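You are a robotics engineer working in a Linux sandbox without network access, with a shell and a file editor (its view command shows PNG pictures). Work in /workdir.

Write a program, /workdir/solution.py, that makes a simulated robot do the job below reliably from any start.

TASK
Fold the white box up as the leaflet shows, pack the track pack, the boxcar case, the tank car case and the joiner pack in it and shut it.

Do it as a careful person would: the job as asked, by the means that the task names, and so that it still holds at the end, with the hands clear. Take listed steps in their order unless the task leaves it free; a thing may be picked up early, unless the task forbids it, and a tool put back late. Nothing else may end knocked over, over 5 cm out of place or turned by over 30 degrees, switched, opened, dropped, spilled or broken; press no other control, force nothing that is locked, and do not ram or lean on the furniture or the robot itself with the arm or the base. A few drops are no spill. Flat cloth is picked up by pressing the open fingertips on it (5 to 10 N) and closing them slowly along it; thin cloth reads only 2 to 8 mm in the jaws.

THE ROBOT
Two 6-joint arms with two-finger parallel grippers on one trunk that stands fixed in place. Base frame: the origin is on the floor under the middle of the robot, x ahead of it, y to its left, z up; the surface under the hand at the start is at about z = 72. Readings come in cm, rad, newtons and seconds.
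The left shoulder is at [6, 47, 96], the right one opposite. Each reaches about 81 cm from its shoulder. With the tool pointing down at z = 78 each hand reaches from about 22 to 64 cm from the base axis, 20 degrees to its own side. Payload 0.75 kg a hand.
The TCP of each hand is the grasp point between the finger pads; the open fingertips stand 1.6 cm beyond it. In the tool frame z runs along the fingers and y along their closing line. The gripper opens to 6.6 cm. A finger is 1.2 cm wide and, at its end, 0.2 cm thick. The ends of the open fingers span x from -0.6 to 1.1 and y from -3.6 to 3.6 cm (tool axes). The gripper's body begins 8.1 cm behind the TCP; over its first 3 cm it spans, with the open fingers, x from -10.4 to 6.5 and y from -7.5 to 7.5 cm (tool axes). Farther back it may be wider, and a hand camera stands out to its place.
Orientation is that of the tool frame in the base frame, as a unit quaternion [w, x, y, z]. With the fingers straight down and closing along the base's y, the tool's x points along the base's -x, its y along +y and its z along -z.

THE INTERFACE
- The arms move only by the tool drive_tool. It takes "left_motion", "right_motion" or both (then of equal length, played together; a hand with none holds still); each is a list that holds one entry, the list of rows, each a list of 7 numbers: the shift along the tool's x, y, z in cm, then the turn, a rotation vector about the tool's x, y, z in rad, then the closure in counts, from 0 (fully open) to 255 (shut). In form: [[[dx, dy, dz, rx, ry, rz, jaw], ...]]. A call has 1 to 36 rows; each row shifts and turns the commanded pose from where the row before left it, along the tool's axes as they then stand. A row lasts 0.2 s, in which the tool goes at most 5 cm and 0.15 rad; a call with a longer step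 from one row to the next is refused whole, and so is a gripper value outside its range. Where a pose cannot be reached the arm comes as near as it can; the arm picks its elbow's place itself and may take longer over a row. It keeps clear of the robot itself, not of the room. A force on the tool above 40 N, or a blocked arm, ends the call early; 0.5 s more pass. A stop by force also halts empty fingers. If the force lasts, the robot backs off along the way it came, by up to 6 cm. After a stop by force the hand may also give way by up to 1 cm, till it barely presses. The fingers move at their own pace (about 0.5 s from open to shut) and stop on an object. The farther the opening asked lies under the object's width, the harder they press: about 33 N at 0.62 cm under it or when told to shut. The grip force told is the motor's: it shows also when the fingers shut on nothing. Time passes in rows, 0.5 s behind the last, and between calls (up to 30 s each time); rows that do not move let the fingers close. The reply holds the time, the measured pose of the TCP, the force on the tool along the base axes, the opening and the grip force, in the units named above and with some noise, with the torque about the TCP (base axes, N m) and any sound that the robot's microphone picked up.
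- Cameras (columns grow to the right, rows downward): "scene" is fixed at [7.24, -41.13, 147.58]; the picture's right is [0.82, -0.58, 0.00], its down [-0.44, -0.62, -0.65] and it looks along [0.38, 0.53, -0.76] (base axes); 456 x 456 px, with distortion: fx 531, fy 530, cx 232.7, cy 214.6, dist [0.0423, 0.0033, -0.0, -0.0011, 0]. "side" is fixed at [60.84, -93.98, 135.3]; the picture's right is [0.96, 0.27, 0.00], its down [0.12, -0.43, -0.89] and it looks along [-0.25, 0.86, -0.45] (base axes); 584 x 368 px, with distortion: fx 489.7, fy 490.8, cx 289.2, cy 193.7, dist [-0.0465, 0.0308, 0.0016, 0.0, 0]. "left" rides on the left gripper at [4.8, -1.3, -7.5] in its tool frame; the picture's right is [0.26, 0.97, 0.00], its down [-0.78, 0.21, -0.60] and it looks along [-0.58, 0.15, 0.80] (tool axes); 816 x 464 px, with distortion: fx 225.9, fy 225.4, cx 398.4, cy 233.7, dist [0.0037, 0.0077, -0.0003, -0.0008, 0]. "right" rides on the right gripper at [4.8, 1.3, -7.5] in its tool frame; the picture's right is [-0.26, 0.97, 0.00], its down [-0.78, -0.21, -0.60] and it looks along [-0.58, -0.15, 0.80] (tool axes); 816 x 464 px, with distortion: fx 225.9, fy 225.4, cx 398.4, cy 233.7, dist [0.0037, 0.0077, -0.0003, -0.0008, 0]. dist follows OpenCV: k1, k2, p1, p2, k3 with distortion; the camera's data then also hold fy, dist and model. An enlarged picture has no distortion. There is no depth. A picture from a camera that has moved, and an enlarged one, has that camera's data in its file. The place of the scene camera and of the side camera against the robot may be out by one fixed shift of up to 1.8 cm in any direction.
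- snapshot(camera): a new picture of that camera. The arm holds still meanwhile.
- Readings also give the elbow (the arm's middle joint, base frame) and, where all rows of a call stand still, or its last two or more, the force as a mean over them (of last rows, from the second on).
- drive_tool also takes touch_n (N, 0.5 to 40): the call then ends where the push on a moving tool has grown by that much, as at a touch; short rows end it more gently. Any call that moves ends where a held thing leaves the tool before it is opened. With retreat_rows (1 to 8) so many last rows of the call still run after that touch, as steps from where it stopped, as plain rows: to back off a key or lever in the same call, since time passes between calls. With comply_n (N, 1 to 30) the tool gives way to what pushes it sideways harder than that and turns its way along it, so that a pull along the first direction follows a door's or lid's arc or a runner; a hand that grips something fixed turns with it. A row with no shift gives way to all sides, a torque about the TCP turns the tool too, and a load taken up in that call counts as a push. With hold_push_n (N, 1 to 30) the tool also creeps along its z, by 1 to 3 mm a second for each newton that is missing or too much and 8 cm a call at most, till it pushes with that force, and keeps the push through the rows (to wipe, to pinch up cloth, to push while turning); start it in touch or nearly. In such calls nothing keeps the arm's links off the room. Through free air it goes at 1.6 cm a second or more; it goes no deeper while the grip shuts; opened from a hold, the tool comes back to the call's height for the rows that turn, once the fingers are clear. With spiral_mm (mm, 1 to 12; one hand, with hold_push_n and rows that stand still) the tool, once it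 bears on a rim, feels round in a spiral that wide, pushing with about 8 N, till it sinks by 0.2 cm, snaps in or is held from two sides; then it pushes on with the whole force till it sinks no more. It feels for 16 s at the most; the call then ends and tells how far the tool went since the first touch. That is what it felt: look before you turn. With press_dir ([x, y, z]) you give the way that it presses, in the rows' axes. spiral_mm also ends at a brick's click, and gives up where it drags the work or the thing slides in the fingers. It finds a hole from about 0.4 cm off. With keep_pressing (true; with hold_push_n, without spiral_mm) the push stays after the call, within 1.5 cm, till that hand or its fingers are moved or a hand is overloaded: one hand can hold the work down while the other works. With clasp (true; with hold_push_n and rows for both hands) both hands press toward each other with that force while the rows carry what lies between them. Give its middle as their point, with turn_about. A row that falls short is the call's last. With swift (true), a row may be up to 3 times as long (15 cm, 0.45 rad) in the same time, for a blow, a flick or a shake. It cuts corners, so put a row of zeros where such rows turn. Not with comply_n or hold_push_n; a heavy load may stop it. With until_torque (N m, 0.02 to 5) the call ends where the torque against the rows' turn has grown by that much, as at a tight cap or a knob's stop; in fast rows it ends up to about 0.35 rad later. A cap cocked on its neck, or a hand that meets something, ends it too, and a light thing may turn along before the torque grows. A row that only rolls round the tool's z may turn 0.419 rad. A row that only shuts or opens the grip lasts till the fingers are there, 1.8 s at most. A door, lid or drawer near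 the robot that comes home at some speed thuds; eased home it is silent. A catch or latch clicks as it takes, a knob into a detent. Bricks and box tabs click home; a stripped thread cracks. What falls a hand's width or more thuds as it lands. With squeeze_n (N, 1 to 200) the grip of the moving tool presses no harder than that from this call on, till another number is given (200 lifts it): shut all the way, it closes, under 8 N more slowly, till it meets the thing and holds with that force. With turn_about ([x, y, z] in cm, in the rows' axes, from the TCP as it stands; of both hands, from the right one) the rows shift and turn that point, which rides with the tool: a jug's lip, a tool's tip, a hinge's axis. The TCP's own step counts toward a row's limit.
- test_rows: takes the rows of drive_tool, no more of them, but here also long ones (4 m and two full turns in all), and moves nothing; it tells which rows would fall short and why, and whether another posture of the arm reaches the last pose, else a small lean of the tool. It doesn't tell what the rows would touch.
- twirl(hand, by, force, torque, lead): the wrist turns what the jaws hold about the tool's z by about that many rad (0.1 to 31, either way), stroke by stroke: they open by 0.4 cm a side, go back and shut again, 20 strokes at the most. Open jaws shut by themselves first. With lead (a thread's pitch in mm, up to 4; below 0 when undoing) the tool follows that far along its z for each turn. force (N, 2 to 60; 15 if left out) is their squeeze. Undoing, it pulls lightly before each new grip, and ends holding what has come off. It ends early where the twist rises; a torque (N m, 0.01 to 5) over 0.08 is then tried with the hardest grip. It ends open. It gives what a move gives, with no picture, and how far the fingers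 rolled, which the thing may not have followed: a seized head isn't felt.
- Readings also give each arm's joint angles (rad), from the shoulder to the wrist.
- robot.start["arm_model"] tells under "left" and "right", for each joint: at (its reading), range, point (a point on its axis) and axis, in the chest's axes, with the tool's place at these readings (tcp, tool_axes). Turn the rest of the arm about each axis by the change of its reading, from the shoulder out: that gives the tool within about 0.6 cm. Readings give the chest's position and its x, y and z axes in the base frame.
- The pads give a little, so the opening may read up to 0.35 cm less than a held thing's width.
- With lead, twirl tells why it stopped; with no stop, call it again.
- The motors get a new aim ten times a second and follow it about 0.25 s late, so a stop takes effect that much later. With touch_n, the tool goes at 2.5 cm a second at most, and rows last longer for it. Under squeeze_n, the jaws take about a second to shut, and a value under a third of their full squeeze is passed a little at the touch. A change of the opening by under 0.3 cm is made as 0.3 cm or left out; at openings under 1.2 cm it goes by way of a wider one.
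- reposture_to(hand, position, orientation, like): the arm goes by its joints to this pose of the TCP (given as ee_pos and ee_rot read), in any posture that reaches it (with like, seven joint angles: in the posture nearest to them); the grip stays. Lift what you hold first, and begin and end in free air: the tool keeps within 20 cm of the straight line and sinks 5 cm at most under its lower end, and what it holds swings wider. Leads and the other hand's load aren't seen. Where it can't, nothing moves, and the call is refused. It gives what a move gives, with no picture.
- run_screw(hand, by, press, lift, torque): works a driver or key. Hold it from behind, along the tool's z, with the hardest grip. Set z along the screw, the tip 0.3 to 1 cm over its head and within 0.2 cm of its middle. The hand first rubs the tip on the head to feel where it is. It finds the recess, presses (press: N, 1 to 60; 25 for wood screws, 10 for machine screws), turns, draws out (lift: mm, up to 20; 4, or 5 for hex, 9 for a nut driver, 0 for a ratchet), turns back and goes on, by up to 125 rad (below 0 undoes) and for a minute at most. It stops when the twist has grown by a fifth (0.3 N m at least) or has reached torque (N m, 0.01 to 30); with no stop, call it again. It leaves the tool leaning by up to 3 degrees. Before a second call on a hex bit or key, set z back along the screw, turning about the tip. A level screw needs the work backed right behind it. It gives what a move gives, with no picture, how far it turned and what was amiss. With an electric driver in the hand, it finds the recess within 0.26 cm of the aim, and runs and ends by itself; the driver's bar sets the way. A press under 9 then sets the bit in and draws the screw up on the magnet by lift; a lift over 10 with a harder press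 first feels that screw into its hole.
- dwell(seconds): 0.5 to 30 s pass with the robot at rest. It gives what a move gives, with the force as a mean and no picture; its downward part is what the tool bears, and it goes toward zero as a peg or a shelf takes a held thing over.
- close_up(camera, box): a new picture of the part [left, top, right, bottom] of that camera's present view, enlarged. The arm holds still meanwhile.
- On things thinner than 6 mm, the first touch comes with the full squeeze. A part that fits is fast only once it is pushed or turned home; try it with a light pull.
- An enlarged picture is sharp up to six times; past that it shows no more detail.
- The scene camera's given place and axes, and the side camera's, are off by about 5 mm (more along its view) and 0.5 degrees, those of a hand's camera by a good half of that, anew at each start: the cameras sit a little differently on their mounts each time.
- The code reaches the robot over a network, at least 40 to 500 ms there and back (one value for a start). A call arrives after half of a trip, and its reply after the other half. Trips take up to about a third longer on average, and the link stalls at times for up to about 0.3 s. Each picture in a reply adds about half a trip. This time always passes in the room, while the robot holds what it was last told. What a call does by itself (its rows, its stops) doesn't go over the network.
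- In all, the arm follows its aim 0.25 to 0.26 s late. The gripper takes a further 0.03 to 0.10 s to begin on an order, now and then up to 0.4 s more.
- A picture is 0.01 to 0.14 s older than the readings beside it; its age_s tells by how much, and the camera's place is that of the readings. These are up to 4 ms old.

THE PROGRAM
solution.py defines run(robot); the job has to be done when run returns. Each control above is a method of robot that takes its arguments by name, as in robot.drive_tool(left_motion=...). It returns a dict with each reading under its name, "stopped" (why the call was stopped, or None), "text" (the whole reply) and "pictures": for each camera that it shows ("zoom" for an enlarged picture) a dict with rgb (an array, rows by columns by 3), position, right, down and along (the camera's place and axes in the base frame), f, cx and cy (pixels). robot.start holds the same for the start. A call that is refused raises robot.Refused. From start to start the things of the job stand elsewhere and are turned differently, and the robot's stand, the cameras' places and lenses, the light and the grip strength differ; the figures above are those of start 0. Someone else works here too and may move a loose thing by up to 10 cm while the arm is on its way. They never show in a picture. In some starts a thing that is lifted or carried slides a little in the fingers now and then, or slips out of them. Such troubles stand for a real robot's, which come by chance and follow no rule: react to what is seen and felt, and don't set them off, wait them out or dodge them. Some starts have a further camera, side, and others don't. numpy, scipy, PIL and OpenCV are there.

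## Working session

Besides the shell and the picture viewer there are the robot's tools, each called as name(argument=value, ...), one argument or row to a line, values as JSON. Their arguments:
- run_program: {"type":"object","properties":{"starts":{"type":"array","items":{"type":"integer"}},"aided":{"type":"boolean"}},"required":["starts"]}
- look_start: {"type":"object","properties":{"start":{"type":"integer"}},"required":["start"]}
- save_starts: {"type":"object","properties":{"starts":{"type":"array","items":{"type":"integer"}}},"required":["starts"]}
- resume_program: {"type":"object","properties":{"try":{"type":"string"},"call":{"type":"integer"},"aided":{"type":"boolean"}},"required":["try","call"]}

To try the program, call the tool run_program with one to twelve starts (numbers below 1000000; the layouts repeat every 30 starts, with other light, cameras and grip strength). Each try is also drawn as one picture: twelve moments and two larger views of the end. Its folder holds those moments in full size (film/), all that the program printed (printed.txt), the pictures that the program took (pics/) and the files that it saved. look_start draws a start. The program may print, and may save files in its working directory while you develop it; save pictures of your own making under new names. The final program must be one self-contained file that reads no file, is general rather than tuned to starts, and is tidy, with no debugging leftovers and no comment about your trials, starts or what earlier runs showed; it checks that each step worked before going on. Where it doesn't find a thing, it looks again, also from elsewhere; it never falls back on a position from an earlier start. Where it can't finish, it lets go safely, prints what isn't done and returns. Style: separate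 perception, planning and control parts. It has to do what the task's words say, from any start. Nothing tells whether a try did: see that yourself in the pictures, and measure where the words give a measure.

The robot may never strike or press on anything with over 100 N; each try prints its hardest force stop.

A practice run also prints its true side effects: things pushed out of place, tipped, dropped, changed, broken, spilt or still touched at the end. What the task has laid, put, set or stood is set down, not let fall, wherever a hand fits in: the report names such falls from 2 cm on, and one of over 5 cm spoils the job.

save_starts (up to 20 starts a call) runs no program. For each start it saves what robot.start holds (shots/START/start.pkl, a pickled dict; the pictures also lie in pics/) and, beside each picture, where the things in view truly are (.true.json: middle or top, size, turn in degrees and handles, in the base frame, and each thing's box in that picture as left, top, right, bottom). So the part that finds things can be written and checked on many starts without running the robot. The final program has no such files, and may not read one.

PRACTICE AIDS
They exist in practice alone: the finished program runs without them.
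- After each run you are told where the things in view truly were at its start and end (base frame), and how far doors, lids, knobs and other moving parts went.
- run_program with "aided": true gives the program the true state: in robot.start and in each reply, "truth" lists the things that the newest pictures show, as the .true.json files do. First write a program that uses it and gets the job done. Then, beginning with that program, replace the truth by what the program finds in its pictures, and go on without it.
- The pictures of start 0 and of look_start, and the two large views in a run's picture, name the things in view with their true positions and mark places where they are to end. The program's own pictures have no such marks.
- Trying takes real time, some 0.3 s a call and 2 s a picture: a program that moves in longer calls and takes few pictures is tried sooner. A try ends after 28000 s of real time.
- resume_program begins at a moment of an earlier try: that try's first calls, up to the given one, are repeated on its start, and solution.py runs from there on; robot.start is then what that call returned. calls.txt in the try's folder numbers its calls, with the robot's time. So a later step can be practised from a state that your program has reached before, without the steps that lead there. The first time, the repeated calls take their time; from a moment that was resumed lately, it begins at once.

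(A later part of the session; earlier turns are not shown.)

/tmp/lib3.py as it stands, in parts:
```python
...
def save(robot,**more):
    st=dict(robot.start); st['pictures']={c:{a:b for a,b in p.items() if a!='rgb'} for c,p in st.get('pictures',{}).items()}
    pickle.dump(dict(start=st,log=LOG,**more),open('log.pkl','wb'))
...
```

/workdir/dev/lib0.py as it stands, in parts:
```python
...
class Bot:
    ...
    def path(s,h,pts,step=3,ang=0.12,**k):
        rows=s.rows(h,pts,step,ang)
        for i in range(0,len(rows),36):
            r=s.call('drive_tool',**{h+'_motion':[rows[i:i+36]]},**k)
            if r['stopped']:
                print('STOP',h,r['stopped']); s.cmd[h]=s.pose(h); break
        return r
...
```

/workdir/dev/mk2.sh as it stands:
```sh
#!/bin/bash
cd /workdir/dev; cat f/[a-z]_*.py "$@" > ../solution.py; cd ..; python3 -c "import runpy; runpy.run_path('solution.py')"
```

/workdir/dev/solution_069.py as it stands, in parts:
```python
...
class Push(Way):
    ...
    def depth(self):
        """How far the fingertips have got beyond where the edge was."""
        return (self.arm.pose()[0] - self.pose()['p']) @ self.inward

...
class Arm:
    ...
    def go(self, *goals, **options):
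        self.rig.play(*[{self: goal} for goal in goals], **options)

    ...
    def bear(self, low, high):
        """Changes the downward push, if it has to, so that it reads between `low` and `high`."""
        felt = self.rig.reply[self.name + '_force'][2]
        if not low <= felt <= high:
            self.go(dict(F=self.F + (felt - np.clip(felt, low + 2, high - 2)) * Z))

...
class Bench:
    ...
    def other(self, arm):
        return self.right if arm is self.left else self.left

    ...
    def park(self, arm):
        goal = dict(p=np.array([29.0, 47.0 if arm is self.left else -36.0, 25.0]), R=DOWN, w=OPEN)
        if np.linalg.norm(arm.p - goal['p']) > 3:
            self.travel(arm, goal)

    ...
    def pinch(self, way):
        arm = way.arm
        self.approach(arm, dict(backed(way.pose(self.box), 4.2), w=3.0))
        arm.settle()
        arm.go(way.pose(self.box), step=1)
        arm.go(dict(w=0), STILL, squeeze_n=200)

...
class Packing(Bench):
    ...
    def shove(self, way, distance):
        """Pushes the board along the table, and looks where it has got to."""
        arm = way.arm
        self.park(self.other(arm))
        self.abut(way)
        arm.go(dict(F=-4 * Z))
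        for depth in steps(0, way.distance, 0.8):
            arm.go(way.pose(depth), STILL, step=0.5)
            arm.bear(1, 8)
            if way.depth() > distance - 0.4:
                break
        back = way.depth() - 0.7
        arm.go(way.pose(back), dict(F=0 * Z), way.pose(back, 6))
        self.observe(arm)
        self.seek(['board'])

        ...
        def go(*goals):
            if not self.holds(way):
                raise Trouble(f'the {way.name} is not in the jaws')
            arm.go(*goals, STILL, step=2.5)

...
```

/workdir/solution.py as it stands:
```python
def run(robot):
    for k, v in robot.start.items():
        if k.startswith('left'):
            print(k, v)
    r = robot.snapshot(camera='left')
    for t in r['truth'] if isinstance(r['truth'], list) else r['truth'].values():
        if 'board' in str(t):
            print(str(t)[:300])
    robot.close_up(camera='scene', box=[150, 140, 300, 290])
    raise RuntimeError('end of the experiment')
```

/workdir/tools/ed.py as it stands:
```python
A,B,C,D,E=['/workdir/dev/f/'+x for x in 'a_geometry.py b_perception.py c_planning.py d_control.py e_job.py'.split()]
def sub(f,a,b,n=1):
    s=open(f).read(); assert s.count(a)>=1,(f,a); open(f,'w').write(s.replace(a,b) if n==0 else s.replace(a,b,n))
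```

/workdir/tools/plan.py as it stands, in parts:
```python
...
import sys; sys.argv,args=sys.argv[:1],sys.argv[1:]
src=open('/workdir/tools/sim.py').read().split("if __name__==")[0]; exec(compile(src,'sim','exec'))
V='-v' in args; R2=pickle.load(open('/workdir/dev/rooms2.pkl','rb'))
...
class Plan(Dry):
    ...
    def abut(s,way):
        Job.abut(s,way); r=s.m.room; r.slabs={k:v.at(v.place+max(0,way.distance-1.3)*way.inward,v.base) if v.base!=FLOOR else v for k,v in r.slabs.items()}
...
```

```bash
cd /workdir; dev/mk2.sh; ls runs/073_start16/pics; python3 -c "
from PIL import Image
import glob
fs=sorted(glob.glob('runs/073_start16/pics/*.png'))[-2:]
ims=[Image.open(f) for f in fs]; print(fs,[i.size for i in ims])
W=sum(i.width for i in ims); H=max(i.height for i in ims); o=Image.new('RGB',(W,H)); x=0
for i in ims: o.paste(i,(x,0)); x+=i.width
o.save('pics/t.png')"; sed -n 1,120p dev/f/d_control.py; for n in 128 148 125 132 124 126 130 139 145 147; do echo $n; cat runs/069_start$n/printed.txt; done
```

```text
093_left.json
093_left.png
094_zoom.json
094_zoom.png
['runs/073_start16/pics/093_left.png', 'runs/073_start16/pics/094_zoom.png'] [(816, 464), (456, 456)]
# ======================================================================================================================
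# Control
# ======================================================================================================================

FRICTION = np.array([4.5, 10, 7, 3, 3, 5]) * 1e-3
STIFFNESS = np.array([80.0, 270, 240, 30, 80, 20])
STILL = {}


class Arm:
    """Moves one hand through goals, making up for joint offsets, sag, friction and give.

    A goal is a dict with any of: p and R (pose) or q (joint angles), w (opening), F (force to exert).
    """

    def __init__(self, rig, name):
        self.rig, self.name = rig, name
        self.nominal = Kinematics(rig.reply['arm_model'][name], np.round(rig.reply['chest position']) - TABLE)
        self.eye = Eye(self.nominal, rig.reply['pictures'][name], *self.reading())
        self.w, self.adrift = OPEN, True
        self.sync()

    @property
    def kin(self):
        return self.eye.kin

    def reading(self):
        R = Rotation.from_quat(np.roll(self.rig.reply[self.name + '_ee_rot'], -1)).as_matrix()
        return np.array(self.rig.reply[self.name + '_ee_pos']) - TABLE + TIP * R[:, 2], R

    def joints(self):
        return self.nominal.inverse(*self.reading())

    def pose(self):
        return self.kin.forward(self.joints())

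    @property
    def width(self):
        return self.rig.reply[self.name + '_grip_width']

    def sync(self):
        """Takes the measured pose as the one aimed at, as the robot does after a stop."""
        self.q, self.command = self.joints(), self.reading()
        self.p, self.R = self.pose()
        self.F, self.lead, self.bias = np.zeros(3), np.zeros(6), np.zeros(6)

    def anchor(self):
        """Rises a little with an absolute command, from which the rows' steps count."""
        self.sync()
        q = self.solve(self.p + Z, self.R)
        tip, R = self.aim(q, self.F)
        self.rig.call('reposture_to', hand=self.name, position=(tip - TIP * R[:, 2] + TABLE).tolist(),
                      orientation=np.roll(Rotation.from_matrix(R).as_quat(), 1).tolist(),
                      like=list(self.rig.reply[self.name + '_joint angles']))
        self.q, self.p, self.command, self.adrift = q, self.p + Z, (tip, R), False

    def solve(self, p, R):
        q = self.kin.inverse(p, R)
        if self.kin.margin(q) < -0.03:
            raise Trouble(f'the {self.name} hand cannot reach {np.round(p, 1)}')
        return q

    def aim(self, q, force):
        """The pose to command so that the joints truly come to `q` while the fingertips exert `force`."""
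        p, R, points, axes = self.kin.chain(q)
        upper, fore, hand = unit(points[2] - points[1]), unit(points[3] - points[2]), R[:, 2]
        levers = np.array([0 * hand, 18 * upper + 6 * fore + 3 * hand, 11 * fore + hand, 7 * hand, 6 * hand, 0 * hand])
        sag = (np.cross(levers, -Z) * axes).sum(1) * 1e-3
        give = np.cross(axes, p - points) @ force / 100 / STIFFNESS
        return self.nominal.forward(q - sag + give + self.lead + self.bias)

    def row_count(self, goal, step, swing):
        if 'q' in goal:
            change = np.abs(goal['q'] - self.q)
            return max(change[:3].sum() * 60 / step, change[3:].sum() / swing / 1.5)
        return max(np.linalg.norm(goal.get('p', self.p) - self.p) / step,
                   np.linalg.norm(rotvec(self.R.T @ goal.get('R', self.R))) / swing,
                   np.linalg.norm(goal.get('F', self.F) - self.F) / 10)

    def aims(self, goal, count):
        """The commanded poses and openings that lead to a goal in `count` even steps."""
        p, R = self.kin.forward(goal['q']) if 'q' in goal else (goal.get('p', self.p), goal.get('R', self.R))
        w, force, twist = goal.get('w', self.w), goal.get('F', self.F), rotvec(self.R.T @ R)
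        start, aims = self.q, []
        for t in np.arange(1, count + 1) / count:
            if 'q' in goal:
                q = start + (goal['q'] - start) * t
            else:
                q = self.solve(self.p + (p - self.p) * t, self.R @ rotation(twist * t))
            if np.abs(q - self.q).max() > 1:
                raise Trouble(f'the {self.name} wrist would have to flip')
            self.lead, self.q = np.clip(self.lead + 3 * (q - self.q), -FRICTION, FRICTION), q
            aims.append((*self.aim(q, self.F + (force - self.F) * t), self.w + (w - self.w) * t))
        self.p, self.R, self.w, self.F = p, R, w, force
        return aims

    def encode(self, aims):
        rows = []
        for p, R, w in aims:
            (p0, R0), self.command = self.command, (p, R)
            shift = R0.T @ (p - TIP * R[:, 2] - p0 + TIP * R0[:, 2])
            rows.append(np.r_[shift, rotvec(R0.T @ R), np.clip(255 * (1 - w / OPEN), 0, 255)].tolist())
        return [rows]

    def go(self, *goals, **options):
        self.rig.play(*[{self: goal} for goal in goals], **options)

    def settle(self, rounds=2, tolerance=0.1):
        """Works off what the joints' friction has left of the way."""
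        for _ in range(rounds):
            if np.linalg.norm(self.pose()[0] - self.p) < tolerance:
                return
            error = self.q - self.joints()
            lead = np.sign(error) * FRICTION
            off = np.abs(error) > 1e-3 * np.array([1, 1, 1, 2, 2, 4])
            gain = np.where(np.abs(lead - self.lead) < 0.5 * FRICTION, 0.9, 0.4)
            self.bias, self.lead = self.bias + off * gain * error, np.where(off, lead, self.lead)
            self.go(STILL)

    def bear(self, low, high):
128
Trying to pack the box: the joiner pack has moved
The box is folded, packed and shut.
148
The box is folded, packed and shut.
125
The box is folded, packed and shut.
132
The box is folded, packed and shut.
124
The box is folded, packed and shut.
126
Trying to raise the right side wall: there is no room for the next step
Trying to raise the right side wall: there is no room for the next step
Trying to raise the right side wall: there is no room for the next step
Trying to raise the right side wall: there is no room for the next step
Trying to raise the right side wall: there is no room for the next step
Trying to raise the right side wall: there is no room for the next step
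Trying to raise the right side wall: there is no room for the next step
Trying to raise the right side wall: there is no room for the next step
Trying to raise the right side wall: there is no room for the next step
Not done: raise the right side wall, raise the left side wall, fold the ears in, latch the front wall, fold the right wing, fold the left wing, fold the tuck flap, raise the back wall, pack the box, shut the lid, put the board back
130
The box is folded, packed and shut.
139
Trying to pack the box: the track pack is not in the jaws
Trying to pack the box: the tank car case has moved
The box is folded, packed and shut.
145
Trying to raise the left side wall: stopped in row 2 (left hand): the force on the tool passed its limit at 40 N (the readings are from after the stop); the commanded pose is now the measured one
Trying to pack the box: the tank car case is no longer where it was
The box is folded, packed and shut.
147
The box is folded, packed and shut.
```

View /workdir/pics/t.png

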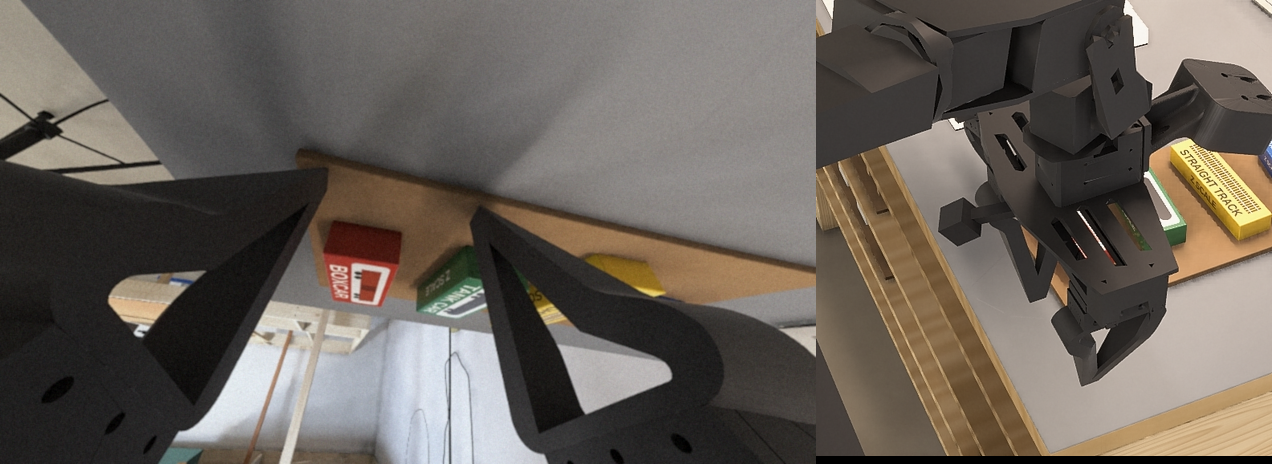

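```bash
cd /workdir; cat > /tmp/e.py <<'EOF'
import sys; sys.path.insert(0,'/workdir/tools')
from ed import *
sub(E,'''        arm = way.arm
        self.park(self.other(arm))
        self.abut(way)
        arm.go(dict(F=-4 * Z))
''','''        arm, push = way.arm, 4 + 3 * min(self.attempt, 2)
        self.park(self.other(arm))
        self.abut(way)
        arm.go(dict(F=-push * Z))
''')
sub(E,'''            arm.bear(1, 8)
            if way.depth() > distance - 0.4:''','''            arm.bear(push - 3, push + 4)
            if way.depth() > distance - 0.4:''')
EOF
python3 /tmp/e.py; dev/mk2.sh; awk 'length>120' solution.py | wc -l; python3 -m pyflakes solution.py 2>/dev/null; tail -5 solution.py; diff dev/solution_069.py solution.py; (OMP_NUM_THREADS=1 python3 tools/plan.py 6 > /tmp/p1.txt 2>&1 &  OMP_NUM_THREADS=1 python3 tools/plan.py 13 > /tmp/p2.txt 2>&1; wait); grep -h "undone\|GAVE\|Error\|Trying" /tmp/p1.txt /tmp/p2.txt; rm -rf dev/f_074; cp -r dev/f dev/f_074; cp solution.py dev/solution_074.py
```

```text
0


def run(robot):
    undone = Job(robot).work()
    print('Not done: ' + ', '.join(undone) if undone else 'The box is folded, packed and shut.')
1096c1096,1097
<     The fingers lean along the pack by `lean`. For more reach, they are tilted across it by `roll`.
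---
>     The fingers lean along the pack by `lean`. For more reach, they are tilted across it by `roll`, or they close on
>     it askew by `skew`, which does only for laying it nearer.
1108c1109,1110
<         return abs(self.lean) / 100 + abs(self.roll) / 12 + 0.4 * (self.arm.name == 'left') + 9 * scrapes
---
>         awkward = abs(self.lean) / 100 + abs(self.roll) / 12 + abs(self.skew) / 40
>         return awkward + 0.4 * (self.arm.name == 'left') + 9 * scrapes
1113c1115,1116
<         return self.spin == PLAN[self.name][2] and abs(self.lean) <= 30 and abs(self.roll) <= 15 and swept <= 7.6
---
>         square = self.spin == PLAN[self.name][2] and not self.skew
>         return square and abs(self.lean) <= 30 and abs(self.roll) <= 15 and swept <= 7.6
1117c1120,1121
<         R = turn(Z, yaw - self.spin + self.half) @ turn(Y, self.roll) @ turn(X, self.lean) @ tool(self.flip * X)
---
>         heading = turn(Z, yaw - self.spin + self.half + self.skew)
>         R = heading @ turn(Y, self.roll) @ turn(X, self.lean) @ tool(self.flip * X)
1200c1204
<         gaps = [np.where((z < 5.8) & (x > 9), np.maximum(deck, 1), deck), self.wall - y,
---
>         gaps = [np.where(z < 5.8, np.maximum(deck, np.minimum(x - 8, 1)), deck), self.wall - y,
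1330,1331c1334,1338
<     def site(self, box, needs, movers, wishes=(), near=None, staying=0.4):
<         """Where the box should be to meet the needs, and if it can the wishes too."""
---
>     def site(self, box, needs, movers, wishes=(), near=None, staying=0.4, cramped=False):
>         """Where the box should be to meet the needs, and if it can the wishes too.
> 
>         If no place will do, that is a trouble; with `cramped`, the box then stays where it is.
>         """
1337c1344
<         if ratings.max() <= 0:
---
>         if ratings.max() <= 0 and not cramped:
1516c1523
<     def stows(self, name, pack, spot):
---
>     def stows(self, name, pack, spot, skew=0):
1518c1525,1526
<                         half=(0, 180), lean=(0, 15, -15, 30, -30, 45, -45, 52, -52), roll=(0, 8, -8, 15, -15, 22, -22))
---
>                         half=(0, 180), lean=(0, 15, -15, 30, -30, 45, -45, 52, -52), roll=(0, 8, -8, 15, -15, 22, -22),
>                         skew=[skew])
1888c1896,1897
<             place = self.room.site(self.box, needs, self.ways.movers(self.box), wishes, near, 0.1 if choosy else 0.4)
---
>             place = self.room.site(self.box, needs, self.ways.movers(self.box), wishes, near, 0.1 if choosy else 0.4,
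>                                    cramped=self.attempt >= 3)
2196c2205
<         arm = way.arm
---
>         arm, push = way.arm, 4 + 3 * min(self.attempt, 2)
2199c2208
<         arm.go(dict(F=-4 * Z))
---
>         arm.go(dict(F=-push * Z))
2202c2211
<             arm.bear(1, 8)
---
>             arm.bear(push - 3, push + 4)
2274c2283
<     def grasps(self, name):
---
>     def grasps(self, name, skew=0):
2276c2285
<         ways, room = self.ways.stows(name, self.room.slabs[name], self.spots[name]), self.room.holding(self.box)
---
>         ways, room = self.ways.stows(name, self.room.slabs[name], self.spots[name], skew), self.room.holding(self.box)
2314c2323
<         return np.abs(way.arm.width + 0.15 - way.pack.size).min() < 0.5
---
>         return np.abs(way.arm.width + 0.15 - way.pack.size).min() < 0.5 + abs(way.skew) / 40
2368c2377,2381
<         if grasps and self.room.slabs[name].base != FLOOR and (puts := self.puts(name)):
---
>         if self.room.slabs[name].base == FLOOR:
>             return
>         if all(way.limit < 0.3 for way in grasps):
>             grasps += self.grasps(name, 15) + self.grasps(name, -15)
>         if grasps and (puts := self.puts(name)):
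  undone [] shifts 5 relays 1 low ['fold_ears 0.3'] robot 1075 cpu 66
Trying to make room: no hand can reach the board
Trying to make room: no hand can reach the board
Trying to make room: no hand can reach the board
  undone [] shifts 9 relays 2 low [] robot 1237 cpu 84
```

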